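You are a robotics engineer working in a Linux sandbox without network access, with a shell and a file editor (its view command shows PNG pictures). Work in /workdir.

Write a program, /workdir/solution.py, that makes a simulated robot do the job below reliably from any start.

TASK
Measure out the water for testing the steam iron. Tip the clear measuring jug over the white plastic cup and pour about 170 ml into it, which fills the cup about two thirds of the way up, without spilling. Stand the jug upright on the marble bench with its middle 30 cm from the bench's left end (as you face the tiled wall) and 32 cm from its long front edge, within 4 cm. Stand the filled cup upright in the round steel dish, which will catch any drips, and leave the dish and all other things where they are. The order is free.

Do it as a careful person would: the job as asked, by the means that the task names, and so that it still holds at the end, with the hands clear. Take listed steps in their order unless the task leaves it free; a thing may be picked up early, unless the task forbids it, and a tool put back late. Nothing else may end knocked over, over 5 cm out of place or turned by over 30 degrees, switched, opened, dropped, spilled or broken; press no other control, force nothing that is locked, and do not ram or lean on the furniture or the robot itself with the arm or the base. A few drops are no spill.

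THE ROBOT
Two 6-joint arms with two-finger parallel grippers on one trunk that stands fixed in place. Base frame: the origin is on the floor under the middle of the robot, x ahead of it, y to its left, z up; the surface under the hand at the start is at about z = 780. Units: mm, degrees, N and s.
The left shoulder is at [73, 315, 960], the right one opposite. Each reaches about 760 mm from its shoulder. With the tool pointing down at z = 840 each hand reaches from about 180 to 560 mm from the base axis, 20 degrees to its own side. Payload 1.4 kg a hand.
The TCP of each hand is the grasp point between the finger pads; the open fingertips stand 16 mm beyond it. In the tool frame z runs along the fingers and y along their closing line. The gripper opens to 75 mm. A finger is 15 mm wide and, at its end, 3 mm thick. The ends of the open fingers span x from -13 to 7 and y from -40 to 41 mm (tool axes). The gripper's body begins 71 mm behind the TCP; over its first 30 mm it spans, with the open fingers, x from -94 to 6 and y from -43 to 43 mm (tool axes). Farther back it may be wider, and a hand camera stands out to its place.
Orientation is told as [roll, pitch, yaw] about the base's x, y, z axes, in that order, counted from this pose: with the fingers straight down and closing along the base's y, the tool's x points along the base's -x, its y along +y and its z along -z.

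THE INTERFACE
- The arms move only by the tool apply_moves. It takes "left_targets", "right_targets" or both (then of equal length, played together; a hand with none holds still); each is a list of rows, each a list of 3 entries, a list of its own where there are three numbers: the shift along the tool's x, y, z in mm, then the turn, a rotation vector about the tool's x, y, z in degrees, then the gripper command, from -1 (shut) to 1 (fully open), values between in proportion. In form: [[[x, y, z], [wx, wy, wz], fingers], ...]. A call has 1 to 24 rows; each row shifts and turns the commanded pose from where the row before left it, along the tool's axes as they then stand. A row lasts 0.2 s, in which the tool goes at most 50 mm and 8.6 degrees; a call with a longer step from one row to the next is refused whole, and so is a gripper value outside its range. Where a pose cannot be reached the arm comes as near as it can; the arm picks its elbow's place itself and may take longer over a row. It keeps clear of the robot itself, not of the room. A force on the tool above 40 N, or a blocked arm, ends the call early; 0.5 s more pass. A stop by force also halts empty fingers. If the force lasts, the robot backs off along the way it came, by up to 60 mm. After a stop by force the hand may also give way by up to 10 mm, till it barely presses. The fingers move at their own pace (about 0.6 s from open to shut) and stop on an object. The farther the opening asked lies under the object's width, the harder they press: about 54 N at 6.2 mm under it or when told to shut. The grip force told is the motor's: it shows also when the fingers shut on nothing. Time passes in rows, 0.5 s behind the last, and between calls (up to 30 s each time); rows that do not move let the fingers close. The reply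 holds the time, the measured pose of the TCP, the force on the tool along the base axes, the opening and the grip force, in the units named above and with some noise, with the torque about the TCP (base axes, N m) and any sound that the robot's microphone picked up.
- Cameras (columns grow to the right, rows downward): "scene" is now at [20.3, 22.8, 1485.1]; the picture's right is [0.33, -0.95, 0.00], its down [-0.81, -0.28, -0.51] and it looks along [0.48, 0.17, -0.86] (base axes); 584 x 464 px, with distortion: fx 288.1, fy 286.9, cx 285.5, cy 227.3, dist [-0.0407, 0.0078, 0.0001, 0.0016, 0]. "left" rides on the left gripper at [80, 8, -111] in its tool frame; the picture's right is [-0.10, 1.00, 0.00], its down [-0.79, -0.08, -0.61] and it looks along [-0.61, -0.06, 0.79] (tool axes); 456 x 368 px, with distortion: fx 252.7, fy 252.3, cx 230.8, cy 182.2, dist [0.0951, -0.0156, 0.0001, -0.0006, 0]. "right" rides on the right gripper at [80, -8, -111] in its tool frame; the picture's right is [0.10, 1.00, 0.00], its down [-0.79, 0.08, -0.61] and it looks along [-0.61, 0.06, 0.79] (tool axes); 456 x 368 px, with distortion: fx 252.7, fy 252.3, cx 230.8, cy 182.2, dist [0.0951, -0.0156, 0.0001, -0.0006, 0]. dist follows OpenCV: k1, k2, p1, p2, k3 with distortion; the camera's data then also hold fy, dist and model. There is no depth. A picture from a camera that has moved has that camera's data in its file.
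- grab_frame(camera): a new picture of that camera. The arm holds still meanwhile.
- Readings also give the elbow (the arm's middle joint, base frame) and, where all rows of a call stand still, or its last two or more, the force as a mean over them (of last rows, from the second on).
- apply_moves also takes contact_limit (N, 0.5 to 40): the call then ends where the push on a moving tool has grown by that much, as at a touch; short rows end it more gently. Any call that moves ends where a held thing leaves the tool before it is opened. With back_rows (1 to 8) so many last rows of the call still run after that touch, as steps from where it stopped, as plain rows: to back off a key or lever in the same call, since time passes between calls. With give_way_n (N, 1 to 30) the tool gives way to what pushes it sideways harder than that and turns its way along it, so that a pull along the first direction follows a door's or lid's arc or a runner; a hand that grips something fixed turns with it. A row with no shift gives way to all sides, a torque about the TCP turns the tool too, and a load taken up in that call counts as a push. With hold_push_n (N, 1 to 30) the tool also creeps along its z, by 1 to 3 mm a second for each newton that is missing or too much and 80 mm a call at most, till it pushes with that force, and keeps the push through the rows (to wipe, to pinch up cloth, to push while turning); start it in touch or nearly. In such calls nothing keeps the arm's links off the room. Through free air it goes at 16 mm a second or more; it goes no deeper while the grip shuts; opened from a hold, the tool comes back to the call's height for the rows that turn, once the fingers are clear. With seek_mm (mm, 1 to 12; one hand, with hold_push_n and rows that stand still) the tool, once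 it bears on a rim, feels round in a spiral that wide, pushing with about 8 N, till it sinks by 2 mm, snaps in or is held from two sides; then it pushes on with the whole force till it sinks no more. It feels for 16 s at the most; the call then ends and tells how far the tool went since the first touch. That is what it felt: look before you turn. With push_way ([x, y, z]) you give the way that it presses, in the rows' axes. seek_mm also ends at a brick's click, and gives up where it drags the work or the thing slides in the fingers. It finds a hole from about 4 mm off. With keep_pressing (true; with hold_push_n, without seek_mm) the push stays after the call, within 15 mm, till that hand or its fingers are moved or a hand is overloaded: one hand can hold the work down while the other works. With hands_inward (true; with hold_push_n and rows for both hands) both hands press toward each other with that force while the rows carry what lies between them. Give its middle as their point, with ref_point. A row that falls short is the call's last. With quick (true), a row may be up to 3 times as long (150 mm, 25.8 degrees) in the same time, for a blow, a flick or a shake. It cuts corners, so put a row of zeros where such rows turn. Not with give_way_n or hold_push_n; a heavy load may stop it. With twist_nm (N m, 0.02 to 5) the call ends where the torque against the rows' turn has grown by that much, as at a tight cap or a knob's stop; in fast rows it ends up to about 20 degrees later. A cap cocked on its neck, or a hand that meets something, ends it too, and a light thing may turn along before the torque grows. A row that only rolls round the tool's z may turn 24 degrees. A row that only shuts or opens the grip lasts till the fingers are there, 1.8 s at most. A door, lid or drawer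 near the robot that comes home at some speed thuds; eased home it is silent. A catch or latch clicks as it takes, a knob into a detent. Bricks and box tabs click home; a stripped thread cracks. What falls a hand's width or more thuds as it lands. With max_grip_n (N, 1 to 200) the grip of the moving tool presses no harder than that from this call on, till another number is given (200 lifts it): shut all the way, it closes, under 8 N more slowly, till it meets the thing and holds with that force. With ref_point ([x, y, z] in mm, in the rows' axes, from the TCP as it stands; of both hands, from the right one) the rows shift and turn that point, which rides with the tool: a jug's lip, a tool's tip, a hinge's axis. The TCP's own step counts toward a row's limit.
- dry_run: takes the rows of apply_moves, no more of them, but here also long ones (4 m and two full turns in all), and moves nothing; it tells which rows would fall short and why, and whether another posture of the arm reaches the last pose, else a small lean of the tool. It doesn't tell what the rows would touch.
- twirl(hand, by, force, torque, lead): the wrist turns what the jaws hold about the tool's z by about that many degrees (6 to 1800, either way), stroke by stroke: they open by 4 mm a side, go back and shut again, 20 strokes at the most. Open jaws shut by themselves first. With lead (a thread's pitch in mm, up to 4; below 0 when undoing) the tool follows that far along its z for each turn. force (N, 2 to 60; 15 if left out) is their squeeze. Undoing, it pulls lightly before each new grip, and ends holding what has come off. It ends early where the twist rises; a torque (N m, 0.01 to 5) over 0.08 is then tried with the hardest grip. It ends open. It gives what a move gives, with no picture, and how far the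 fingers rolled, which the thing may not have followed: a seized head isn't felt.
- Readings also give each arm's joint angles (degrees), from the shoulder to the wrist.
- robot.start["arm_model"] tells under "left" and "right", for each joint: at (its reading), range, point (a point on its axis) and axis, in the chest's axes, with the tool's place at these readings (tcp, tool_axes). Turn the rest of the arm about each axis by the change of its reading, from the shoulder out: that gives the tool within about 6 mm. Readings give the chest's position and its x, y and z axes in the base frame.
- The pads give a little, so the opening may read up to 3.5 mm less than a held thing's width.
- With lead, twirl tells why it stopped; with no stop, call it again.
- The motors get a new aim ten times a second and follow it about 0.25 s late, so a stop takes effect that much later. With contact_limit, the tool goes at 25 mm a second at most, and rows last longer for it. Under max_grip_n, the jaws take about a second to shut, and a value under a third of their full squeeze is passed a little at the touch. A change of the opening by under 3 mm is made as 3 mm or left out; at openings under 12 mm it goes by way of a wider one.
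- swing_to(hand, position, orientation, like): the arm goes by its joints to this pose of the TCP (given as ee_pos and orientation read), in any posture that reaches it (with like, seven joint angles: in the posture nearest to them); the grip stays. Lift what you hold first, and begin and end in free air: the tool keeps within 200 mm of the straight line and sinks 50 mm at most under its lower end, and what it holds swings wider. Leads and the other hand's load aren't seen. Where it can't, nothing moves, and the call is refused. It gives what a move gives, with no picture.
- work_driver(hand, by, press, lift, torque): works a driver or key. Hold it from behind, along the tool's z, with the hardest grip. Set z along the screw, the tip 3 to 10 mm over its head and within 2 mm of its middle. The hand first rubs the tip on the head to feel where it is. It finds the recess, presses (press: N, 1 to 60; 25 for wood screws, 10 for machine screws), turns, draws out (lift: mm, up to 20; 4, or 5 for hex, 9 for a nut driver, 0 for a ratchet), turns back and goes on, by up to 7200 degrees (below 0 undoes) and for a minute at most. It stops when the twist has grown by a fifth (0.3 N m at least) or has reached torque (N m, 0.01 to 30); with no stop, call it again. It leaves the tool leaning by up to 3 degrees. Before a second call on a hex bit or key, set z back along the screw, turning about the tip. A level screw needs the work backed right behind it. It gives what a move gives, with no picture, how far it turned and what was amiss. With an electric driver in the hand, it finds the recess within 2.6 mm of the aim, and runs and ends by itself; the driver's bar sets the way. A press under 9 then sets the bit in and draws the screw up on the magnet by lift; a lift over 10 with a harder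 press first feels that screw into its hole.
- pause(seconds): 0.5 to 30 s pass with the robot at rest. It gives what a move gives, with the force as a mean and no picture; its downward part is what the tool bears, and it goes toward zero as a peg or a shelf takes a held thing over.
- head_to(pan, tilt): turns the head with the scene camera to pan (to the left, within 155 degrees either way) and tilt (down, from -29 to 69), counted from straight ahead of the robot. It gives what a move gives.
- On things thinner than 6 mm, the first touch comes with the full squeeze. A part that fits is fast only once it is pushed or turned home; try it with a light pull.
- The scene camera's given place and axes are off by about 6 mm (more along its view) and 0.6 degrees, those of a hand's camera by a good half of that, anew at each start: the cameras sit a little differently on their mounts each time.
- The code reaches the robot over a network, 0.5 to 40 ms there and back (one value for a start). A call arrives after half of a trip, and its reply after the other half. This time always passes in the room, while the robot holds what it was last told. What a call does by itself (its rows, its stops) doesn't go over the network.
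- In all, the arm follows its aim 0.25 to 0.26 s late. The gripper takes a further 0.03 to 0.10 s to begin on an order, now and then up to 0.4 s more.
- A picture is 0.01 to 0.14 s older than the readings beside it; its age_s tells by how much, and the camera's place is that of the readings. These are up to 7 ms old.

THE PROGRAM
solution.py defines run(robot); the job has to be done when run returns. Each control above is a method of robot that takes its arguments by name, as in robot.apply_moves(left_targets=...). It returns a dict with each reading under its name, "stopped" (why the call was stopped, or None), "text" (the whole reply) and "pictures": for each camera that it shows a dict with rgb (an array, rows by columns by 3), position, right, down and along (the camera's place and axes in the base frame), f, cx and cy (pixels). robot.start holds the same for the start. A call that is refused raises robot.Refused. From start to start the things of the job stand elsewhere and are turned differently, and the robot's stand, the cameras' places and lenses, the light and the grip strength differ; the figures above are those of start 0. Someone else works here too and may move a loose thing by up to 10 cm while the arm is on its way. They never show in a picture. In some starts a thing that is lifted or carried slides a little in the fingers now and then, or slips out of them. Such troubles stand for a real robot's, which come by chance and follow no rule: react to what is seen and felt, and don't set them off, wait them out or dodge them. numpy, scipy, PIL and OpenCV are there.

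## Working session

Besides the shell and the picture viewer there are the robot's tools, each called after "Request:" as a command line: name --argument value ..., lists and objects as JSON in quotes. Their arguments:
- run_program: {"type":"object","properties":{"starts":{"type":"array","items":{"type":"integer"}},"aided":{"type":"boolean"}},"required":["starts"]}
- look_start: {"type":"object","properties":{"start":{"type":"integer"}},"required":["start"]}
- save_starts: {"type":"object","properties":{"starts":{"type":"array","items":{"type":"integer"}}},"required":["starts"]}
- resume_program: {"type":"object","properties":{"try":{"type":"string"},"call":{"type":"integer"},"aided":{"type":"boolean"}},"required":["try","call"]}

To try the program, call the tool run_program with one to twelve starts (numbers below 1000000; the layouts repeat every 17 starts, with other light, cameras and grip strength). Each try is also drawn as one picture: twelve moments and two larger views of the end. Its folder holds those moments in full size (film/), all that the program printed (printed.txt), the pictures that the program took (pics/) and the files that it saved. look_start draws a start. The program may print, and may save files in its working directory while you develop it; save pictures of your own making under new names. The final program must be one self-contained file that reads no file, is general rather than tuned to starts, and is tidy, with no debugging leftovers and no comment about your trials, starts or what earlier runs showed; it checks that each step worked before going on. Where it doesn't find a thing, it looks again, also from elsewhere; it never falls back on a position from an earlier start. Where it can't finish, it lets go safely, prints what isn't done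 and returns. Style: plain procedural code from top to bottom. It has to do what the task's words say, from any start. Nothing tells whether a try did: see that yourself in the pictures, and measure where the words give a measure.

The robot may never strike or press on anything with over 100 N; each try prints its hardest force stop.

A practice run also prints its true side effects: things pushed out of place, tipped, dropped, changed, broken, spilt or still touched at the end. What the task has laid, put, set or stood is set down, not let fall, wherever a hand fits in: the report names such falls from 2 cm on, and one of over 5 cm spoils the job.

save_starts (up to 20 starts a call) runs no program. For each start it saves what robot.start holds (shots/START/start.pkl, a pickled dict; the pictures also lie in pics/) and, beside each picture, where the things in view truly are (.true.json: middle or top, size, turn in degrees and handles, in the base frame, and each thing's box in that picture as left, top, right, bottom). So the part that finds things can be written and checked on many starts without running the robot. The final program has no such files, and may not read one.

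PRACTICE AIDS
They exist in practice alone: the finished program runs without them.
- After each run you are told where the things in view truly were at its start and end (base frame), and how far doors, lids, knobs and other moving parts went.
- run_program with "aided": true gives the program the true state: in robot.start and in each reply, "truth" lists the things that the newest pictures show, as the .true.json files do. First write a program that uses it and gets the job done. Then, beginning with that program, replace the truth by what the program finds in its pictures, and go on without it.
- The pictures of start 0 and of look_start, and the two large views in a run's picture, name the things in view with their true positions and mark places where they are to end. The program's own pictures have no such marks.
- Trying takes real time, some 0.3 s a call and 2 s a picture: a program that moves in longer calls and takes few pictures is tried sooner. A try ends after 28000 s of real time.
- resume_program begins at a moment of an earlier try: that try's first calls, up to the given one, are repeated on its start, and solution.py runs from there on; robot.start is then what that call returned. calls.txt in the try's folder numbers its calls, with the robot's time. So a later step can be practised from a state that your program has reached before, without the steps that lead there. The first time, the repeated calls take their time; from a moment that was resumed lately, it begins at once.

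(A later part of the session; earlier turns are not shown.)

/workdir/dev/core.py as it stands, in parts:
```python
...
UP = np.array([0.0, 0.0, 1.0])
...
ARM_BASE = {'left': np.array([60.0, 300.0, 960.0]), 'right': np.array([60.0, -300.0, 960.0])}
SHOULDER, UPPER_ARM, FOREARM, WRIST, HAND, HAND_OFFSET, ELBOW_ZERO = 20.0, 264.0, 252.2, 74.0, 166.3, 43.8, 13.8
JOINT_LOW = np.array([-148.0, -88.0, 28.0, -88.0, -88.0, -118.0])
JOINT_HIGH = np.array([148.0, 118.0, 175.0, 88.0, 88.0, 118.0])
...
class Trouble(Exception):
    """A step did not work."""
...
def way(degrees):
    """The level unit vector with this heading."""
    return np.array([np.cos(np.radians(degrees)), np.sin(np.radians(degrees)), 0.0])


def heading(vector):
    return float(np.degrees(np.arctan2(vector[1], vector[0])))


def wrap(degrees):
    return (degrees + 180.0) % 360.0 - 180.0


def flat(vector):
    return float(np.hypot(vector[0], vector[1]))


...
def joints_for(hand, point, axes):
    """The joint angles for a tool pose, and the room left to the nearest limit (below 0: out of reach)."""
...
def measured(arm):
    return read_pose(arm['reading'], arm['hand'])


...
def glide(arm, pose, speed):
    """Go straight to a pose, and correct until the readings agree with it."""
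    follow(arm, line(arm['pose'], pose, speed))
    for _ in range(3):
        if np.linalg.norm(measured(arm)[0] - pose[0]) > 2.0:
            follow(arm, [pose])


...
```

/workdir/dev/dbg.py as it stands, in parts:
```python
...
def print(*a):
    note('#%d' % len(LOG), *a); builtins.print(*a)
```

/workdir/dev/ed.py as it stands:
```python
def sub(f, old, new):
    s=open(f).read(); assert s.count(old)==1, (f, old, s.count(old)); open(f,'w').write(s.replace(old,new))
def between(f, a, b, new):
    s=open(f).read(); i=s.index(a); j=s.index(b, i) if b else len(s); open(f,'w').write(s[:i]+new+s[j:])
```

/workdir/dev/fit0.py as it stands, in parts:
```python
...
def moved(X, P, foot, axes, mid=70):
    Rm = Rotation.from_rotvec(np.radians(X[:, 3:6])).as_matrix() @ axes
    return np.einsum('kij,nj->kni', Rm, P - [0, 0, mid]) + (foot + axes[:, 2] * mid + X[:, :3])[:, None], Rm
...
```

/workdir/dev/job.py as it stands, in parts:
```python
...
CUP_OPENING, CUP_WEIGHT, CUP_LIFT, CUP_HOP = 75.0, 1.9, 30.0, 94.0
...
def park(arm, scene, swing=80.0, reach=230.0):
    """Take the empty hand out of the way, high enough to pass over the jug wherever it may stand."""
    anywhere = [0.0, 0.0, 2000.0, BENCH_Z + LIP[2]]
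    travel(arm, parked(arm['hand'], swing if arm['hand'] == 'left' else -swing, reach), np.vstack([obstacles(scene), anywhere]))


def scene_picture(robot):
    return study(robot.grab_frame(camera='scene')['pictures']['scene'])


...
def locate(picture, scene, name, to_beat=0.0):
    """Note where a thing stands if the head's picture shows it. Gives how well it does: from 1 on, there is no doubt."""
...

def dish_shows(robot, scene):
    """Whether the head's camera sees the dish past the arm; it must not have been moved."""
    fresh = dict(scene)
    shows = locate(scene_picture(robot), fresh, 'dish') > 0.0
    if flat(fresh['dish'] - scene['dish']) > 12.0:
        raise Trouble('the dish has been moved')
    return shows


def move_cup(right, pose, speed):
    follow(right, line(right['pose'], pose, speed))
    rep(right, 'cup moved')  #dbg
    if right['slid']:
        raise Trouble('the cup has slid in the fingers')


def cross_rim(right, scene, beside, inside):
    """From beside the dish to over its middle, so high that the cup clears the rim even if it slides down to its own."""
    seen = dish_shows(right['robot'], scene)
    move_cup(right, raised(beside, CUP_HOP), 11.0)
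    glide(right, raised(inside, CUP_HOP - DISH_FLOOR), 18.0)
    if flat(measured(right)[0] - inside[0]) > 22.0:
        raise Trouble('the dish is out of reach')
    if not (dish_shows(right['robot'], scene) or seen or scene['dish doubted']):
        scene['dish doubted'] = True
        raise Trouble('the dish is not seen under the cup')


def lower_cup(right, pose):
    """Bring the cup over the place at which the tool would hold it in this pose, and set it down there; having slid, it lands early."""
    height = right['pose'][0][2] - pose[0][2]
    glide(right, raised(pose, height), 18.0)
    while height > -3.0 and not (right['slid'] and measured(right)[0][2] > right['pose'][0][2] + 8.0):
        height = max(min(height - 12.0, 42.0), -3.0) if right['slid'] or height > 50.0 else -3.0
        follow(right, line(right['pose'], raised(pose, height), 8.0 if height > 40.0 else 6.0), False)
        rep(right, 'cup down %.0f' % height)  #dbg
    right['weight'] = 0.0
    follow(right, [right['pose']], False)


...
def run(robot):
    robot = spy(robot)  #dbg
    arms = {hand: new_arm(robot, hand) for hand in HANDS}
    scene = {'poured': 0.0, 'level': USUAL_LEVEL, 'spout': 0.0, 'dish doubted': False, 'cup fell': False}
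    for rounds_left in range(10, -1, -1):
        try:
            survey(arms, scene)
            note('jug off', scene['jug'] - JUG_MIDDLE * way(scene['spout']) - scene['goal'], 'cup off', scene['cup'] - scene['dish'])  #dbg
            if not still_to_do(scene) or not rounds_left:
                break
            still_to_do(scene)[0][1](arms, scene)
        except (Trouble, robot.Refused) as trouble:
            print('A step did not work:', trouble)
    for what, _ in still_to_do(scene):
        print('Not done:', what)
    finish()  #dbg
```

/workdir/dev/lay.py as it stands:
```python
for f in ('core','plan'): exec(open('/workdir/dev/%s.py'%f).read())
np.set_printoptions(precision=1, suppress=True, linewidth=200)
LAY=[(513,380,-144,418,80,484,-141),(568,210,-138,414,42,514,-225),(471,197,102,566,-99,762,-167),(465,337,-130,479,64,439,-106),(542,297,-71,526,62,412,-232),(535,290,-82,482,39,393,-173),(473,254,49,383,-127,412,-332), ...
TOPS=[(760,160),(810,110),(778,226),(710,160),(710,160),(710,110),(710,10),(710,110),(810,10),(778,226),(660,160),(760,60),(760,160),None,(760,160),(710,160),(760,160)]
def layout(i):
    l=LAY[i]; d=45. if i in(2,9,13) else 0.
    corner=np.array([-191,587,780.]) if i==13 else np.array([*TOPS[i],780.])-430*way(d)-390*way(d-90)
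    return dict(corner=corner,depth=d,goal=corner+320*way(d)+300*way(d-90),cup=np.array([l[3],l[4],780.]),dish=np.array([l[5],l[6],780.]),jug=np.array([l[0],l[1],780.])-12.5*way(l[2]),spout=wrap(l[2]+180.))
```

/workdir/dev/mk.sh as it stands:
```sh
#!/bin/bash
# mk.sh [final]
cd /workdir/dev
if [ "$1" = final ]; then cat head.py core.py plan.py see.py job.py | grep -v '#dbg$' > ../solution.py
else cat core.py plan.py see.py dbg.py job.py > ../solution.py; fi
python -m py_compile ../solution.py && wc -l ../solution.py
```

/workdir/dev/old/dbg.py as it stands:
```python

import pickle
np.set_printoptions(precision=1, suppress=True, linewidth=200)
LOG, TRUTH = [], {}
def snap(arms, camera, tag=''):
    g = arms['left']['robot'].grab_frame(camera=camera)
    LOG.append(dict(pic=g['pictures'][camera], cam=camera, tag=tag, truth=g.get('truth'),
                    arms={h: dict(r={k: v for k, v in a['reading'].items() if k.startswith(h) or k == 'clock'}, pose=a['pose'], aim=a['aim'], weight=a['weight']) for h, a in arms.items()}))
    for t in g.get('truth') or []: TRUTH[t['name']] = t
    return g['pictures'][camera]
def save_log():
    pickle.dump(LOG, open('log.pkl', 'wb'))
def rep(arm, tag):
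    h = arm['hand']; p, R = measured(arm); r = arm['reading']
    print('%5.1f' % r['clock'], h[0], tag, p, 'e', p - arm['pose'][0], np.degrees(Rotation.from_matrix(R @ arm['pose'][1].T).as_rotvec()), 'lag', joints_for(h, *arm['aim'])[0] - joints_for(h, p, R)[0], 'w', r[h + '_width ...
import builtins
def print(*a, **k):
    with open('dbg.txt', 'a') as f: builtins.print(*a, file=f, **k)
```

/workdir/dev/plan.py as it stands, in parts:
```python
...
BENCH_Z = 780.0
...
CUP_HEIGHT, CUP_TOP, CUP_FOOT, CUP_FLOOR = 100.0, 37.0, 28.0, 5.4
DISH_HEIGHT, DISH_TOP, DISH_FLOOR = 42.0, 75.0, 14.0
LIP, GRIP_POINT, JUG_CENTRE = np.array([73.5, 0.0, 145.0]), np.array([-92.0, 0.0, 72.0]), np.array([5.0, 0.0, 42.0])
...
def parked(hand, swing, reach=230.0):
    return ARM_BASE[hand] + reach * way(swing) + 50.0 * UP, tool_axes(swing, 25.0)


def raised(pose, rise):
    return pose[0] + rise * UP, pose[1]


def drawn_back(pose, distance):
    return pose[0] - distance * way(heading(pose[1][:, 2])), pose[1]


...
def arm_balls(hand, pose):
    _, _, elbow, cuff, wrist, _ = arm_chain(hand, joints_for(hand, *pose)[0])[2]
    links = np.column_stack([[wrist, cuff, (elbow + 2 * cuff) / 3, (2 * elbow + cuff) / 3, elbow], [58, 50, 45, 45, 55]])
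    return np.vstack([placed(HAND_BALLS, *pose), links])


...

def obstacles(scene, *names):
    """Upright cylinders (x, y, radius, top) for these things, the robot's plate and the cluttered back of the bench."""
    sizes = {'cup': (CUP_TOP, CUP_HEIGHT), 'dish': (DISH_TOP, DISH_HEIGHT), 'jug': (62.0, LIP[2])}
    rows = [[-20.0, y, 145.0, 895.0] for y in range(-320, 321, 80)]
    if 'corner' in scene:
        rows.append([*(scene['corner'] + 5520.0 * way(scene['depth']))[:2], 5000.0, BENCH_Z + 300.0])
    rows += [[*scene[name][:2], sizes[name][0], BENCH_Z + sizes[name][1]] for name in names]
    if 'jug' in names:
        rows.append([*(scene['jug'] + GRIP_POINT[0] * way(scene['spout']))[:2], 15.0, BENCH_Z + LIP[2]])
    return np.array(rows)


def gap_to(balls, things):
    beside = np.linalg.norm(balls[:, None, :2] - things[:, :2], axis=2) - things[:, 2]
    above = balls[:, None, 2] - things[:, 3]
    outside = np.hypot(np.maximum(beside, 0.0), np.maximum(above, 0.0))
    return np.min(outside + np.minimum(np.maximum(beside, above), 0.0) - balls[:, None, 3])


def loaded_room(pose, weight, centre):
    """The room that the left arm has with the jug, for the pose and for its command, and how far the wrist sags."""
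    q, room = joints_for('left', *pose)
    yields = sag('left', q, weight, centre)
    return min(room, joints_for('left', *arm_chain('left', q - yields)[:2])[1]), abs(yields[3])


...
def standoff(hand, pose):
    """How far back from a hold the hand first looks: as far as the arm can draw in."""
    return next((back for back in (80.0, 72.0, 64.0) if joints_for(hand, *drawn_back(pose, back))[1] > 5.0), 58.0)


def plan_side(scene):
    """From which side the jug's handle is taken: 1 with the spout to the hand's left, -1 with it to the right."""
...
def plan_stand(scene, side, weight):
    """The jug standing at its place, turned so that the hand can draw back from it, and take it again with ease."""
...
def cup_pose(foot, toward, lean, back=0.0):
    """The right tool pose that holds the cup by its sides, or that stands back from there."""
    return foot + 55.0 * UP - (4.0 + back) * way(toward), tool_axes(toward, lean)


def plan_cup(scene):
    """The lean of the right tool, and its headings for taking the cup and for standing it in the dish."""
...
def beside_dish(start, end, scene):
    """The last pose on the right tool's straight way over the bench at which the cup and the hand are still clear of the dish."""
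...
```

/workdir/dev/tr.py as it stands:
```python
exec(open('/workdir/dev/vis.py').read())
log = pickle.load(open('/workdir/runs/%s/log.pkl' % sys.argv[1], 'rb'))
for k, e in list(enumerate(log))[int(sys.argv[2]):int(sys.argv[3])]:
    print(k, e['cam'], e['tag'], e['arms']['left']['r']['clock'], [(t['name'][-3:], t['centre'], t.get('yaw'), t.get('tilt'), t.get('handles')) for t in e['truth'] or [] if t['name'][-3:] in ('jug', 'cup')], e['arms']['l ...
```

View /tmp/m.png

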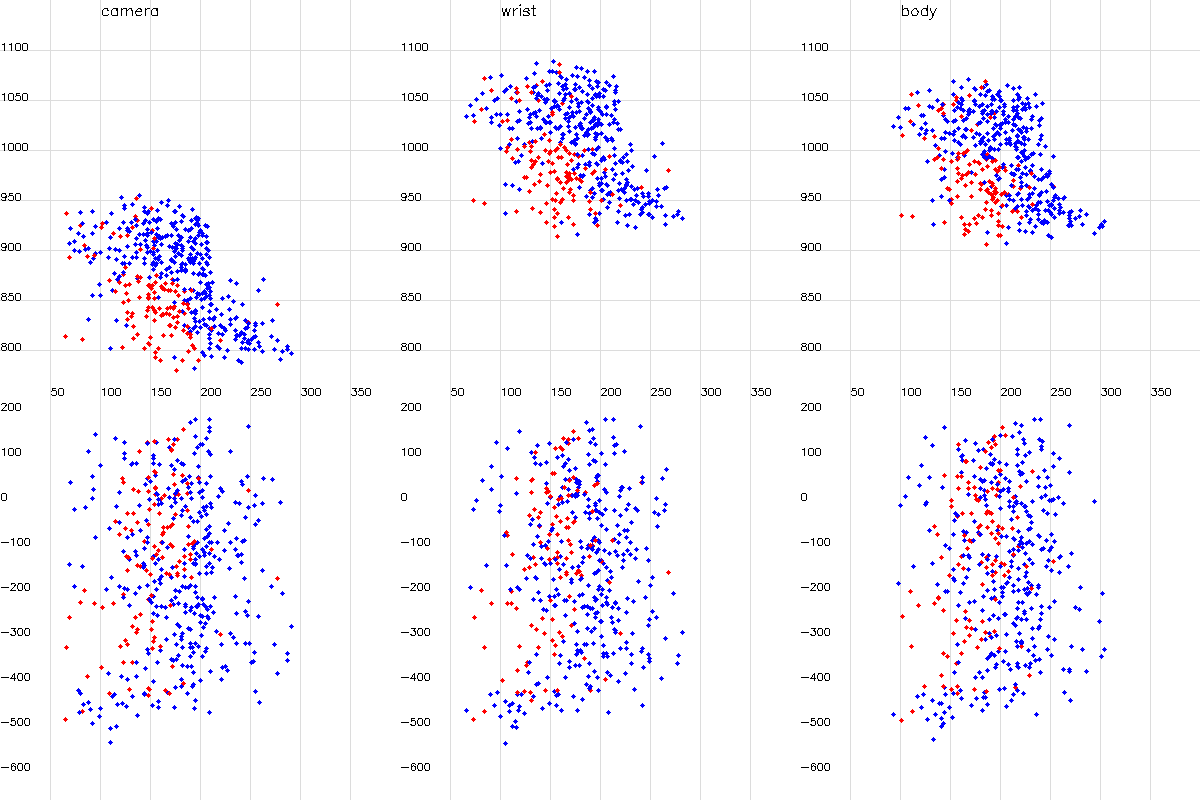

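```bash
cd /workdir/dev; python marg.py > /tmp/marg0.txt; python - <<'E'
from ed import *
sub('plan.py', "rows = [[-20.0, y, 145.0, 895.0] for y in range(-320, 321, 80)]", "rows = [[-20.0, y, radius, top] for y in range(-320, 321, 80) for radius, top in ((145.0, 895.0), (200.0, 867.0))]")
E
cat > /tmp/p.py <<'E'
exec(open('/workdir/dev/lay.py').read()); import pickle, re, collections
D=[d for d in pickle.load(open('/workdir/runs/062_start6/dry.pkl','rb')) if 'other arm' not in d[3] and 'joint' not in d[3]]
bad=np.array(['body' in d[3] for d in D])
g=np.array([gap_to(arm_balls('right',d[0]),obstacles({})) for d in D])
for lo,hi in ((-99,-20),(-20,-10),(-10,0),(0,10),(10,20),(20,30),(30,99)): m=(g>=lo)&(g<hi); print(lo,hi,m.sum(),bad[m].sum())
for d,gg in zip(D,g):
    if gg>0 and 'body' in d[3]:
        q=joints_for('right',*d[0])[0]; b=arm_balls('right',d[0])
        print(d[0][0].round(), 'room %.0f gap %.0f'%(d[1],gg), 'cam',b[8,:3].round(),'elbow',b[-1,:3].round(), q.round(), re.findall(r'short by [0-9.]+|another',d[3]))
E
python /tmp/p.py; python marg.py > /tmp/marg1.txt; diff /tmp/marg0.txt /tmp/marg1.txt | grep '^>' | cut -c1-200
```

```text
-99 -20 73 66
-20 -10 54 27
-10 0 49 12
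0 10 78 7
10 20 85 7
20 30 52 3
30 99 95 2
[ 235. -173.  946.] room 9 gap 3 cam [ 114. -230.  916.] elbow [ -78. -484. 1047.] [ 53. -71. 166.  21. -25.  12.] ['short by 80.0', 'another']
[ 272. -336.  926.] room 14 gap 21 cam [ 153. -269.  920.] elbow [-132. -335. 1114.] [ 10. -54. 161.  24. -32.  25.] ['short by 64.0', 'another']
[ 230. -191.  958.] room 13 gap 19 cam [ 137. -287.  929.] elbow [-170. -336. 1037.] [  9. -73. 162.  29.  34. -17.] ['short by 71.0']
[ 258. -366.  951.] room 13 gap 15 cam [ 123. -362.  928.] elbow [-102. -152. 1070.] [-42. -65. 162.  27.  36. -21.] ['short by 32.0', 'another']
[ 214. -252.  942.] room 20 gap 11 cam [  81. -228.  924.] elbow [ -23. -485. 1101.] [ 66. -58. 155.  59. -59.  63.] ['short by 75.0']
[ 237. -260.  940.] room 16 gap 13 cam [ 103. -239.  926.] elbow [ -92. -458. 1073.] [ 46. -65. 159.  41. -45.  36.] ['short by 80.0']
[ 300. -391.  830.] room 10 gap 1 cam [ 169. -431.  824.] elbow [  52. -292. 1222.] [-44.  -7. 165. -15.  47. -44.] ['short by 49.0']
[ 203. -323.  947.] room 8 gap 24 cam [  67. -328.  937.] elbow [ -99. -120. 1007.] [-49. -80. 156.  58.  41. -33.] ['short by 82.0']
[ 224. -432.  839.] room 15 gap 0 cam [ 221. -299.  809.] elbow [  73. -300. 1224.] [  1.  -1. 160.  21. -67.  90.] ['short by 6.0']
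[ 268. -288.  954.] room 14 gap 22 cam [ 135. -262.  933.] elbow [-142. -390. 1066.] [ 24. -66. 161.  28. -31.  18.] ['short by 71.0']
[ 273. -297.  957.] room 19 gap 40 cam [ 137. -295.  952.] elbow [-151. -311. 1087.] [  3. -61. 156.  29.  -3.   2.] ['short by 55.0']
[ 231. -402.  942.] room 6 gap 0 cam [ 120. -326.  913.] elbow [-162. -205.  997.] [-23. -82. 167.  29. -10.   4.] ['short by 104.0']
[ 290. -297.  931.] room 8 gap 16 cam [ 155. -305.  911.] elbow [-154. -291. 1081.] [ -2. -63. 167.  14.   5.  -3.] ['short by 57.0', 'another']
[ 259. -369.  959.] room 18 gap 37 cam [ 151. -287.  942.] elbow [-150. -314. 1089.] [  4. -61. 157.  29. -35.  23.] ['short by 54.0']
[ 269. -382.  931.] room 5 gap 12 cam [ 154. -314.  902.] elbow [-163. -268. 1057.] [ -8. -68. 170.  14. -21.   9.] ['short by 82.0', 'another']
[ 225. -429.  933.] room 13 gap 10 cam [ 101. -372.  923.] elbow [ -65. -127. 1083.] [-54. -62. 162.  25.  25. -17.] ['short by 60.0', 'another']
[ 237. -365.  952.] room 13 gap 12 cam [ 133. -281.  922.] elbow [-162. -363. 1044.] [ 16. -72. 162.  36. -49.  29.] ['short by 89.0']
[ 245. -389.  929.] room 9 gap 1 cam [ 127. -321.  914.] elbow [-158. -225. 1044.] [-19. -71. 166.  26. -10.   5.] ['short by 99.0']
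[ 309. -355.  850.] room 11 gap 4 cam [ 183. -409.  847.] elbow [  19. -272. 1215.] [-34. -15. 164.  -6.  44. -42.] ['short by 26.0']
> 0 jug [523. 387.] cup [418.  80.] dish [ 484. -141.] goal [650. 250.] side (18, 151, 1) look 23 73 cup 66.0 [(33, 64), (17, 78)]
>      low leg 85 high leg 144 room on way 33 gap to jug 94 look left 22
> 1 jug [577. 218.] cup [414.  42.] dish [ 514. -225.] goal [700. 200.] side (34, 70, 1) look 14 73 cup 66.0 [(26, 56), (19, 86)]
>      low leg 130 high leg 153 room on way 33 gap to jug 87 look left 21
> 2 jug [474. 185.] cup [566. -99.] dish [ 762. -167.] goal [637. 212.] side (8, 56, -1) look 26 73 cup 66.0 [(38, 116), (8, 181)]
>      low leg 57 high leg 150 room on way 8 gap to jug 176 look right 27
> 3 jug [473. 347.] cup [479.  64.] dish [ 439. -106.] goal [600. 250.] side (17, 66, 1) look 27 73 cup 66.0 [(43, 29), (14, 80)]
> 4 jug [538. 309.] cup [526.  62.] dish [ 412. -232.] goal [600. 250.] side (43, 49, 1) look 23 73 cup 66.0 [(44, 81), (18, 72)]
> 5 jug [533. 302.] cup [482.  39.] dish [ 393. -173.] goal [600. 200.] side (32, 72, 1) look 29 41 cup 66.0 [(38, 35), (18, 74)]
> 6 jug [465. 245.] cup [ 383. -127.] dish [ 412. -332.] goal [600. 100.] side (29, 156, -1) look 27 73 cup 66.0 [(18, 30), (17, 59)]
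>      low leg 57 high leg 148 room on way 19 gap to jug 84 look right 23
> 7 jug [512. 212.] cup [469.   2.] dish [ 442. -240.] goal [600. 200.] side (42, 19, 1) look 25 73 cup 66.0 [(30, 73), (17, 80)]
>      low leg 93 high leg 151 room on way 25 gap to jug 96 look left 12
> 8 jug [529. 241.] cup [451. -69.] dish [ 444. -238.] goal [700. 100.] side (19, 78, -1) look 24 73 cup 66.0 [(17, 34), (18, 81)]
>      low leg 22 high leg 147 room on way 25 gap to jug 90 look right 20
> 9 jug [580.  68.] cup [ 578. -133.] dish [ 744. -231.] goal [637. 212.] side (28, 140, -1) look 23 65 cup 66.0 [(38, 101), (21, 202)]
>      low leg 46 high leg 146 room on way 21 gap to jug 184 look right 25
> 10 jug [454. 284.] cup [415.  98.] dish [ 364. -211.] goal [550. 250.] side (8, 10, 1) look 28 73 cup 66.0 [(36, 65), (18, 58)]
> 11 jug [434. 165.] cup [415. -47.] dish [ 509. -297.] goal [650. 150.] side (20, 75, 1) look 28 73 cup 66.0 [(14, 61), (16, 81)]
>      low leg 120 high leg 144 room on way 26 gap to jug 84 look right 22
> 12 jug [521. 390.] cup [427.  83.] dish [ 434. -165.] goal [650. 250.] side (19, 81, -1) look 24 73 cup 66.0 [(35, 70), (15, 81)]
>      low leg 101 high leg 147 room on way 25 gap to jug 93 look left 22
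> 13 jug [135. 578.] cup [277. 202.] dish [456. 149.] goal [247. 601.] side (20, -11, -1) look 23 73 cup 66.0 [(42, 25), (48, 103)]
>      low leg 38 high leg 147 room on way 50 gap to jug 40 look left 14
> 14 jug [522. 245.] cup [430.  71.] dish [ 406. -160.] goal [650. 250.] side (23, 208, -1) look 23 73 cup 66.0 [(34, 51), (15, 75)]
>      low leg 50 high leg 182 room on way 22 gap to jug 87 look left 22
> 15 jug [434. 256.] cup [473. -24.] dish [ 430. -216.] goal [600. 250.] side (-1, 24, -1) look 28 73 cup 66.0 [(27, 35), (16, 76)]
>      low leg 38 high leg 159 room on way 24 gap to jug 94 look right 11
> 16 jug [612. 237.] cup [582.  80.] dish [ 465. -233.] goal [650. 250.] side (20, 76, 1) look 26 63 cup 66.0 [(43, 73), (14, 79)]
```

```bash
cd /workdir/dev; python - <<'E'
from ed import *
between('plan.py', 'def obstacles(scene, *names):', 'def loaded_room', '''def obstacles(scene, *names):
    """Upright cylinders (x, y, radius, top, and how far they are drawn out to either side) for these things, the robot's plate
    and the cluttered back of the bench."""
    sizes = {'cup': (CUP_TOP, CUP_HEIGHT), 'dish': (DISH_TOP, DISH_HEIGHT), 'jug': (62.0, LIP[2])}
    rows = [[-20.0, 0.0, 145.0, 895.0, 320.0], [140.0, 0.0, 40.0, 867.0, 410.0]]
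    if 'corner' in scene:
        rows.append([*(scene['corner'] + 5520.0 * way(scene['depth']))[:2], 5000.0, BENCH_Z + 300.0, 0.0])
    rows += [[*scene[name][:2], sizes[name][0], BENCH_Z + sizes[name][1], 0.0] for name in names]
    if 'jug' in names:
        rows.append([*(scene['jug'] + GRIP_POINT[0] * way(scene['spout']))[:2], 15.0, BENCH_Z + LIP[2], 0.0])
    return np.array(rows)


def gap_to(balls, things):
    apart = np.abs(balls[:, None, :2] - things[:, :2])
    beside = np.hypot(apart[..., 0], np.maximum(apart[..., 1] - things[:, 4], 0.0)) - things[:, 2]
    above = balls[:, None, 2] - things[:, 3]
    outside = np.hypot(np.maximum(beside, 0.0), np.maximum(above, 0.0))
    return np.min(outside + np.minimum(np.maximum(beside, above), 0.0) - balls[:, None, 3])


''')
sub('job.py', "anywhere = [0.0, 0.0, 2000.0, BENCH_Z + LIP[2]]", "anywhere = [0.0, 0.0, 2000.0, BENCH_Z + LIP[2], 0.0]")
E
cat >> /tmp/p.py <<'E'
Q=np.array([joints_for('right',*d[0])[0] for d in D])
print(np.sort(Q[~bad,1])[:20].round()); print(np.sort(Q[bad&(g>0),1]).round())
print([joints_for('left',*parked('left',s,r))[0].round() for s,r in ((80,230),(-30,400),(125,260))])
E
python /tmp/p.py | grep -v "^\[.*room"; python marg.py > /tmp/marg1.txt; grep -v "low leg" /tmp/marg1.txt | cut -d' ' -f1,12- | cut -c1-200
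```

```text
-99 -20 72 68
-20 -10 57 30
-10 0 57 10
0 10 76 4
10 20 86 8
20 30 50 2
30 99 88 2
[-69. -66. -60. -59. -57. -57. -57. -56. -56. -55. -55. -54. -53. -53. -53. -53. -52. -52. -52. -52.]
[-82. -80. -73. -72. -71. -71. -68. -66. -65. -65. -63. -62. -61. -61. -58. -54.]
[array([ 80., -22., 117.,  61.,  -0.,   0.]), array([-30.,  15.,  82.,  58.,  -0.,   0.]), array([125., -16., 112.,  59.,   0.,  -0.])]
0 -141.] goal [650. 250.] side (18, 130, 1) look 23 73 cup 66.0 [(33, 64), (17, 78)]
1 -225.] goal [700. 200.] side (34, 70, 1) look 14 73 cup 66.0 [(26, 55), (19, 85)]
2 goal [637. 212.] side (8, 56, -1) look 26 73 cup 66.0 [(38, 116), (8, 181)]
3 -106.] goal [600. 250.] side (17, 57, 1) look 27 73 cup 66.0 [(43, 29), (14, 80)]
4 -232.] goal [600. 250.] side (43, 49, 1) look 23 73 cup 66.0 [(44, 81), (18, 67)]
5 -173.] goal [600. 200.] side (32, 72, 1) look 29 41 cup 66.0 [(38, 35), (18, 74)]
6 -332.] goal [600. 100.] side (29, 145, -1) look 27 73 cup 66.0 [(18, 30), (17, 55)]
7 442. -240.] goal [600. 200.] side (42, 19, 1) look 25 73 cup 66.0 [(30, 73), (17, 76)]
8 goal [700. 100.] side (19, 77, -1) look 24 73 cup 66.0 [(17, 34), (18, 78)]
9 744. -231.] goal [637. 212.] side (28, 139, -1) look 23 65 cup 66.0 [(38, 101), (21, 201)]
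10 -211.] goal [550. 250.] side (8, 10, 1) look 28 73 cup 66.0 [(36, 65), (18, 51)]
11 goal [650. 150.] side (20, 75, 1) look 28 73 cup 66.0 [(14, 59), (16, 81)]
12 -165.] goal [650. 250.] side (19, 81, -1) look 24 73 cup 66.0 [(35, 70), (15, 81)]
13 [247. 601.] side (20, 22, -1) look 23 73 cup 66.0 [(42, 25), (48, 102)]
14 -160.] goal [650. 250.] side (23, 208, -1) look 23 73 cup 66.0 [(34, 51), (15, 75)]
15 goal [600. 250.] side (-1, 23, -1) look 28 73 cup 66.0 [(27, 35), (16, 74)]
16 -233.] goal [650. 250.] side (20, 76, 1) look 26 63 cup 66.0 [(43, 73), (14, 79)]
```

```bash
cd /workdir/dev; python - <<'E'
import re,glob
import numpy as np
for r in sorted(glob.glob('/workdir/runs/0[56][179]_start*/replies.txt')):
    t=open(r).read(); o=[]
    for h in ('left','right'):
        q=np.array([eval(x) for x in re.findall(h+r'_joint angles: (\[[^\]]*\])',t)])
        o.append(q[:,1].min())
    s=re.findall(r'(\w+) hand out of reach[^|]*?row \d+: ([^;]*); short by ([0-9.]+)',t)
    if min(o)<-38 or s: print(r.split('/')[3],o,s[:3])
E
```

```text
057_start27 [np.float64(-41.9), np.float64(-23.5)] []
057_start34 [np.float64(-48.2), np.float64(-22.6)] []
057_start35 [np.float64(-44.3), np.float64(-22.5)] []
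057_start36 [np.float64(-22.6), np.float64(-22.4)] [('left', "the arm can't take that pose from this posture", '0.0')]
059_start39 [np.float64(-22.8), np.float64(-22.8)] [('left', "the arm can't take that pose from this posture", '0.0')]
059_start44 [np.float64(-41.4), np.float64(-23.2)] []
061_start47 [np.float64(-22.6), np.float64(-22.5)] [('right', "the arm would meet the robot's body", '9.0'), ('right', "the arm would meet the robot's body", '14.0'), ('right', "the arm would meet the robot's body", '9.0')]
061_start51 [np.float64(-47.5), np.float64(-22.6)] []
061_start52 [np.float64(-45.3), np.float64(-22.4)] []
061_start53 [np.float64(-22.4), np.float64(-23.4)] [('left', "the arm can't take that pose from this posture", '0.0')]
061_start57 [np.float64(-23.1), np.float64(-23.6)] [('right', "the arm would meet the robot's body", '14.0'), ('right', "the arm would meet the robot's body", '15.0'), ('right', "the arm would meet the robot's body", '14.0')]
```

```bash
cd /workdir/dev; sed -i 's/JOINT_LOW = np.array(\[-148.0, -88.0,/JOINT_LOW = np.array([-148.0, -68.0,/' core.py; grep -n "out of reach" ../runs/061_start47/replies.txt ../runs/061_start53/replies.txt ../runs/059_start39/replies.txt ../runs/057_start36/replies.txt | python -c "
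import sys,re
for l in sys.stdin:
    h='right' if 'right hand out' in l else 'left'
    print(l.split('/')[2], l.split(':')[1], re.findall(r\"\['.*?\]\",l)[0], re.findall(h+r'_ee_pos: [^|]*',l), re.findall(h+r'_orientation: [^|]*',l), re.findall(h+r'_joint angles: [^|]*',l), re.findall(r'out of reach[^|]*',l)[0][40:])
"
```

```text
061_start47 101 ['serve_cup', 'travel', 'follow', 'send'] ['right_ee_pos: [239.7, 132.0, 849.3] '] ['right_orientation: [0.2, -65.9, 67.0] '] ['right_joint angles: [67.5, 24.7, 0.0, 136.4, -46.9, 90.2, 0.2] '] rm can: row 17 (row 17: the arm would meet the robot's body; short by 9.0 mm and 0.0 degrees) 
061_start47 102 ['close_in', 'glide', 'follow', 'send'] ['right_ee_pos: [239.3, 132.1, 848.7] '] ['right_orientation: [0.2, -65.8, 67.1] '] ['right_joint angles: [67.5, 24.8, 0.0, 136.4, -46.9, 90.2, 0.2] '] rm can: row 1 (row 1: the arm would meet the robot's body; short by 14.0 mm and 0.0 degrees) 
061_start47 103 ['close_in', 'glide', 'follow', 'send'] ['right_ee_pos: [239.3, 132.0, 848.6] '] ['right_orientation: [0.2, -65.8, 67.1] '] ['right_joint angles: [67.5, 24.8, 0.0, 136.4, -46.9, 90.2, 0.2] '] rm can: row 1 (row 1: the arm would meet the robot's body; short by 9.0 mm and 1.0 degrees) 
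061_start47 104 ['close_in', 'glide', 'follow', 'send'] ['right_ee_pos: [239.3, 132.0, 848.6] '] ['right_orientation: [0.2, -65.8, 67.1] '] ['right_joint angles: [67.5, 24.8, 0.0, 136.4, -46.9, 90.2, 0.2] '] rm can: row 1 (row 1: the arm would meet the robot's body; short by 5.0 mm and 1.0 degrees) 
061_start47 105 ['close_in', 'glide', 'follow', 'send'] ['right_ee_pos: [239.2, 132.0, 848.5] '] ['right_orientation: [0.2, -65.8, 67.1] '] ['right_joint angles: [67.5, 24.8, 0.0, 136.4, -46.9, 90.2, 0.2] '] rm can: row 1 (row 1: the arm would meet the robot's body; short by 6.0 mm and 1.0 degrees) 
061_start53 72 ['serve_jug', 'withdraw', 'set_fingers', 'send'] ['left_ee_pos: [632.1, 303.6, 852.5] '] ['left_orientation: [-9.3, -69.4, 11.9] '] ['left_joint angles: [-0.2, 40.2, 0.0, 110.7, -40.5, 91.6, 4.1] '] rm can: row 1 (row 1: the arm can't take that pose from this posture; short by 0.0 mm and 3.0 degrees) 
059_start39 77 ['serve_jug', 'withdraw', 'set_fingers', 'send'] ['left_ee_pos: [553.8, 138.4, 879.8] '] ['left_orientation: [11.1, -71.9, -49.3] '] ['left_joint angles: [11.3, 29.8, 0.0, 123.4, -43.6, 65.1, -12.2] '] rm can: row 1 (row 1: the arm can't take that pose from this posture; short by 0.0 mm and 4.0 degrees) 
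057_start36 68 ['serve_jug', 'withdraw', 'set_fingers', 'send'] ['left_ee_pos: [690.5, 282.4, 854.9] '] ['left_orientation: [-7.9, -70.3, -33.5] '] ['left_joint angles: [-8.5, 57.4, 0.0, 73.3, -11.6, 43.5, -19.2] '] rm can: row 1 (row 1: the arm can't take that pose from this posture; short by 0.0 mm and 3.0 degrees) 
```

```bash
cd /workdir/dev; cat > /tmp/p.py <<'E'
import pickle, glob, numpy as np
for r in sorted(glob.glob('/workdir/runs/0[456]*_start*/log.pkl')):
    try: log = pickle.load(open(r,'rb'))
    except Exception as e: continue
    last = {}
    for k, e in enumerate(log):
        if not isinstance(e, dict) or 'truth' not in e: break
        for t in e['truth'] or []:
            n = t['name']
            if 'centre' not in t: continue
            c = np.array(t['centre'])
            if n in last and np.linalg.norm(c - last[n][0]) > 12:
                tags = last[n][1] + ' -> ' + str(e.get('tag'))
                own = ('jug' in n and ('pour' in tags or 'lower_jug' in tags or 'serve_jug' == last[n][1] or e.get('tag') == 'serve_jug')) or ('cup' in n and (last[n][1] == 'serve_cup' or e.get('tag') == 'serve_cup'))
                if not own: print(r.split('/')[3], k, n, last[n][0], c, tags)
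            last[n] = (c, str(e.get('tag')))
E
python /tmp/p.py | grep -v "^04[0-4]" | cut -c1-190 | head -40
```

```text
045_start6 4 measuring jug [473. 254. 852.] [469. 230. 852.] serve_jug close_in -> survey
046_start1 24 plastic cup [414.  42. 830.] [482. -21. 830.] serve_jug close_in -> survey
046_start11 31 plastic cup [ 512. -300.  844.] [ 524. -293.  844.] serve_cup close_in -> serve_cup close_in
046_start11 31 steel parts dish [ 509. -297.  801.] [ 521. -289.  801.] serve_cup close_in -> serve_cup close_in
046_start7 4 measuring jug [514. 200. 852.] [511. 215. 852.] serve_jug close_in -> survey
047_start13 7 measuring jug [127. 587. 852.] [110. 583. 852.] serve_jug close_in -> survey
047_start13 7 plastic cup [277. 202. 830.] [213. 241. 813.] serve_jug close_in -> survey
```

```bash
cd /workdir/dev; python tr.py 046_start1 19 27 | cut -c1-230; grep -n "A step\|MOVED" ../runs/046_start1/dbg.txt | cut -c1-150; grep -l MOVED ../runs/*/dbg.txt
```

```text
19 right serve_jug pour 166.0 [('jug', [570.0, 211.0, 876.0], -137.0, 4, [[512.0, 156.0, 887.0]]), ('cup', [414.0, 42.0, 830.0], 167.0, 0, None)] [497.8, 162.5, 904.1]
20 scene survey 191.0 [('jug', [475.0, 175.0, 852.0], -145.0, 0, [[410.0, 129.0, 860.0]]), ('cup', [414.0, 42.0, 830.0], 167.0, 0, None)] [99.6, 526.2, 1013.4]
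21 left serve_jug 198.2 [('jug', [475.0, 175.0, 852.0], -145.0, 0, [[410.0, 129.0, 860.0]]), ('cup', [414.0, 42.0, 830.0], 167.0, 0, None)] [410.2, 194.8, 1012.5]
22 left serve_jug close_in 206.7 [('jug', [475.0, 175.0, 852.0], -145.0, 0, [[410.0, 129.0, 860.0]]), ('cup', [414.0, 42.0, 830.0], 167.0, 0, None)] [365.9, 183.7, 860.3]
23 left serve_jug close_in 209.5 [('jug', [475.0, 175.0, 852.0], -145.0, 0, [[410.0, 129.0, 860.0]]), ('cup', [414.0, 42.0, 830.0], 167.0, 0, None)] [376.7, 163.9, 873.3]
24 scene survey 235.5 [('jug', [485.0, 173.0, 852.0], -142.0, 0, [[421.0, 123.0, 860.0]]), ('cup', [482.0, -21.0, 830.0], 164.0, 0, None)] [99.9, 527.5, 1010.8]
25 left serve_jug 242.6 [('jug', [485.0, 173.0, 852.0], -142.0, 0, [[421.0, 123.0, 860.0]]), ('cup', [482.0, -21.0, 830.0], 164.0, 0, None)] [418.2, 192.5, 1017.2]
26 left serve_jug close_in 251.3 [('jug', [485.0, 173.0, 852.0], -142.0, 0, [[421.0, 123.0, 860.0]]), ('cup', [482.0, -21.0, 830.0], 164.0, 0, None)] [373.7, 174.0, 861.7]
6:#2 A step did not work: the jug is not seen where it stood
12:#4 A step did not work: the jug is not seen where it stood
18:#6 A step did not work: the jug is not seen where it stood
24:#8 A step did not work: the jug is not seen where it stood
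30:#10 A step did not work: the jug is not seen where it stood
36:#12 A step did not work: the jug is not seen where it stood
42:#14 A step did not work: the jug is not seen where it stood
57:#20 A step did not work: the left hand lost its hold
69:#24 A step did not work: the jug has slid in the fingers
```

```bash
cd /workdir/dev; python - <<'E'
from ed import *
between('job.py', 'def dish_shows(robot, scene):', 'def move_cup', '''def check_dish(robot, scene):
    """Where the head's camera sees the dish past the arm, it must not have been moved."""
    fresh = dict(scene)
    locate(scene_picture(robot), fresh, 'dish')
    if flat(fresh['dish'] - scene['dish']) > 12.0:
        raise Trouble('the dish has been moved')


''')
between('job.py', 'def cross_rim(', 'def lower_cup', '''def cross_rim(right, scene, beside, inside):
    """From beside the dish to over its middle, so high that the cup clears the rim even if it slides down to its own."""
    check_dish(right['robot'], scene)
    move_cup(right, raised(beside, CUP_HOP), 11.0)
    glide(right, raised(inside, CUP_HOP - DISH_FLOOR), 18.0)
    if flat(measured(right)[0] - inside[0]) > 22.0:
        raise Trouble('the dish is out of reach')
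    check_dish(right['robot'], scene)


''')
sub('job.py', "            dish_shows(right['robot'], scene)\n            down = beside", "            check_dish(right['robot'], scene)\n            down = beside")
sub('job.py', "'dish doubted': False, ", "")
E
./mk.sh; cat > /tmp/p.py <<'E'
exec(open('/workdir/dev/lay.py').read())
for i in range(17):
    S = layout(i); st = plan_stand(S, plan_side(S), 5.5); S['jug'], S['spout'] = st[:2]; o=[]
    for rnd in range(3):
        lean, take, put = plan_cup(S)
        poses = [cup_pose(S['cup'] + rise * UP, take, lean, back) for back, rise in ((0, 0), (0, 80), (70, 0), (70, 60))]
        hold=poses[0]; back=standoff('right',hold)
        o.append('%s lean %d off %d room %d gap %d body %d'%(S['cup'][:2].round(), lean, wrap(take-heading(S['cup']-ARM_BASE['right'])), min(joints_for('right', *pose)[1] for pose in poses), gap_to(np.vstack([arm_balls('right', pose) for pose in poses]), obstacles(S, 'jug','dish')), gap_to(arm_balls('right',drawn_back(hold,back)),obstacles({}))))
        b=beside_dish(hold,cup_pose(S['dish'],put,lean),S); new=b[0]-55*UP+4*way(heading(b[1][:,2]))
        if flat(new-S['cup'])<10: break
        S['cup']=new
    print(i,' | '.join(o))
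E
python /tmp/p.py
```

```text
1287 ../solution.py
0 [418.  80.] lean 66 off 0 room 33 gap 63 body 58 | [443.  -2.] lean 66 off 0 room 24 gap 30 body 59
1 [414.  42.] lean 66 off 0 room 25 gap 55 body 50 | [460. -80.] lean 66 off 0 room 17 gap 42 body 58
2 [566. -99.] lean 66 off 0 room 37 gap 116 body 110 | [ 620. -118.] lean 66 off 0 room 43 gap 59 body 148
3 [479.  64.] lean 66 off -15 room 42 gap 29 body 69 | [472.  33.] lean 66 off -25 room 43 gap 27 body 52
4 [526.  62.] lean 66 off 0 room 43 gap 80 body 110 | [490. -31.] lean 66 off 0 room 29 gap 40 body 75 | [481. -55.] lean 66 off 0 room 24 gap 26 body 68
5 [482.  39.] lean 66 off -5 room 37 gap 34 body 77 | [472.  16.] lean 66 off -5 room 32 gap 27 body 70
6 [ 383. -127.] lean 66 off 35 room 18 gap 29 body 71 | [ 392. -183.] lean 66 off -55 room 22 gap 25 body 17
7 [469.   2.] lean 66 off 0 room 29 gap 72 body 71 | [459. -90.] lean 66 off -5 room 16 gap 28 body 50
8 [451. -69.] lean 66 off 0 room 16 gap 33 body 54 | [450. -91.] lean 66 off 0 room 14 gap 25 body 50
9 [ 578. -133.] lean 66 off 0 room 37 gap 101 body 114 | [ 618. -157.] lean 66 off 0 room 41 gap 55 body 142
10 [415.  98.] lean 66 off 0 room 36 gap 64 body 59 | [399.   0.] lean 66 off 0 room 16 gap 40 body 35 | [394. -26.] lean 66 off 0 room 11 gap 26 body 27
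11 [415. -47.] lean 66 off 10 room 14 gap 58 body 53 | [ 458. -161.] lean 66 off -20 room 15 gap 45 body 38
12 [427.  83.] lean 66 off 0 room 35 gap 69 body 64 | [430. -18.] lean 66 off -5 room 19 gap 25 body 42
13 [277. 202.] lean 66 off 15 room 41 gap 24 body 23 | [314. 191.] lean 66 off 5 room 39 gap 28 body 24
14 [430.  71.] lean 66 off 0 room 33 gap 51 body 64 | [425.  21.] lean 66 off 0 room 24 gap 25 body 52 | [423.   7.] lean 66 off -10 room 23 gap 29 body 35
15 [473. -24.] lean 66 off 0 room 27 gap 34 body 69 | [465. -61.] lean 66 off -10 room 22 gap 28 body 52 | [461. -75.] lean 66 off -15 room 21 gap 28 body 45
16 [582.  80.] lean 66 off 0 room 43 gap 72 body 151 | [532. -54.] lean 66 off 0 room 35 gap 29 body 94 | [521. -82.] lean 66 off -10 room 31 gap 26 body 80
```

```bash
cd /workdir/dev; grep -n "head_to" ../runs/061_start57/calls.txt | head -5; cat core.py plan.py see.py dbg.py job.py | sed "s/scene = {'poured': 0.0, 'level': USUAL_LEVEL, 'spout': 0.0,/scene = {'poured': 170.0, 'level': 64.0, 'spout': -106.0,/" > ../solution.py; grep -c "'poured': 170" ../solution.py
```

```text
5:5 14.3 s head_to
108:108 134.0 s head_to
130:130 177.0 s head_to
156:156 222.8 s head_to
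163:163 245.3 s head_to
1
```

Request:
resume_program --try "061_start57" --call 156 --aided true

```text
start 57: the program ran to its end; ended at 281 s after 32 calls; force stops 0; side effects: none; picture: runs/063_start57/film.png
truly, at the start (base frame, mm): measuring jug middle [473.0, 254.0, 852.0], turned 49.0 degrees; plastic cup middle [383.0, -127.0, 830.0], turned -160.0 degrees; marble bench top top [710.0, 10.0, 780.0], turned -90.0 degrees; screw dish top [412.0, -332.0, 794.0], turned -83.0 degrees; steel parts dish middle [412.0, -332.0, 801.0], turned -83.0 degrees
truly, at the end (base frame, mm): measuring jug middle [608.0, 103.0, 852.0], turned 74.0 degrees; plastic cup middle [410.0, -332.0, 844.0], turned -168.0 degrees; marble bench top top [710.0, 10.0, 780.0], turned -90.0 degrees; steel parts dish middle [412.0, -332.0, 801.0], turned -83.0 degrees
truly, parts that move: large fibre router front antenna turns from 4 (shut) to 95 (open) degrees: 4.4 at the start, 4.4 to 4.4 on the way, 4.4 at the end; bit case lid turns from 0 (shut) to 165 (open) degrees: -0 at the start, -0 to -0 on the way, -0 at the end
```

```bash
cd /workdir/dev; ./mk.sh
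```

```text
1287 ../solution.py
```

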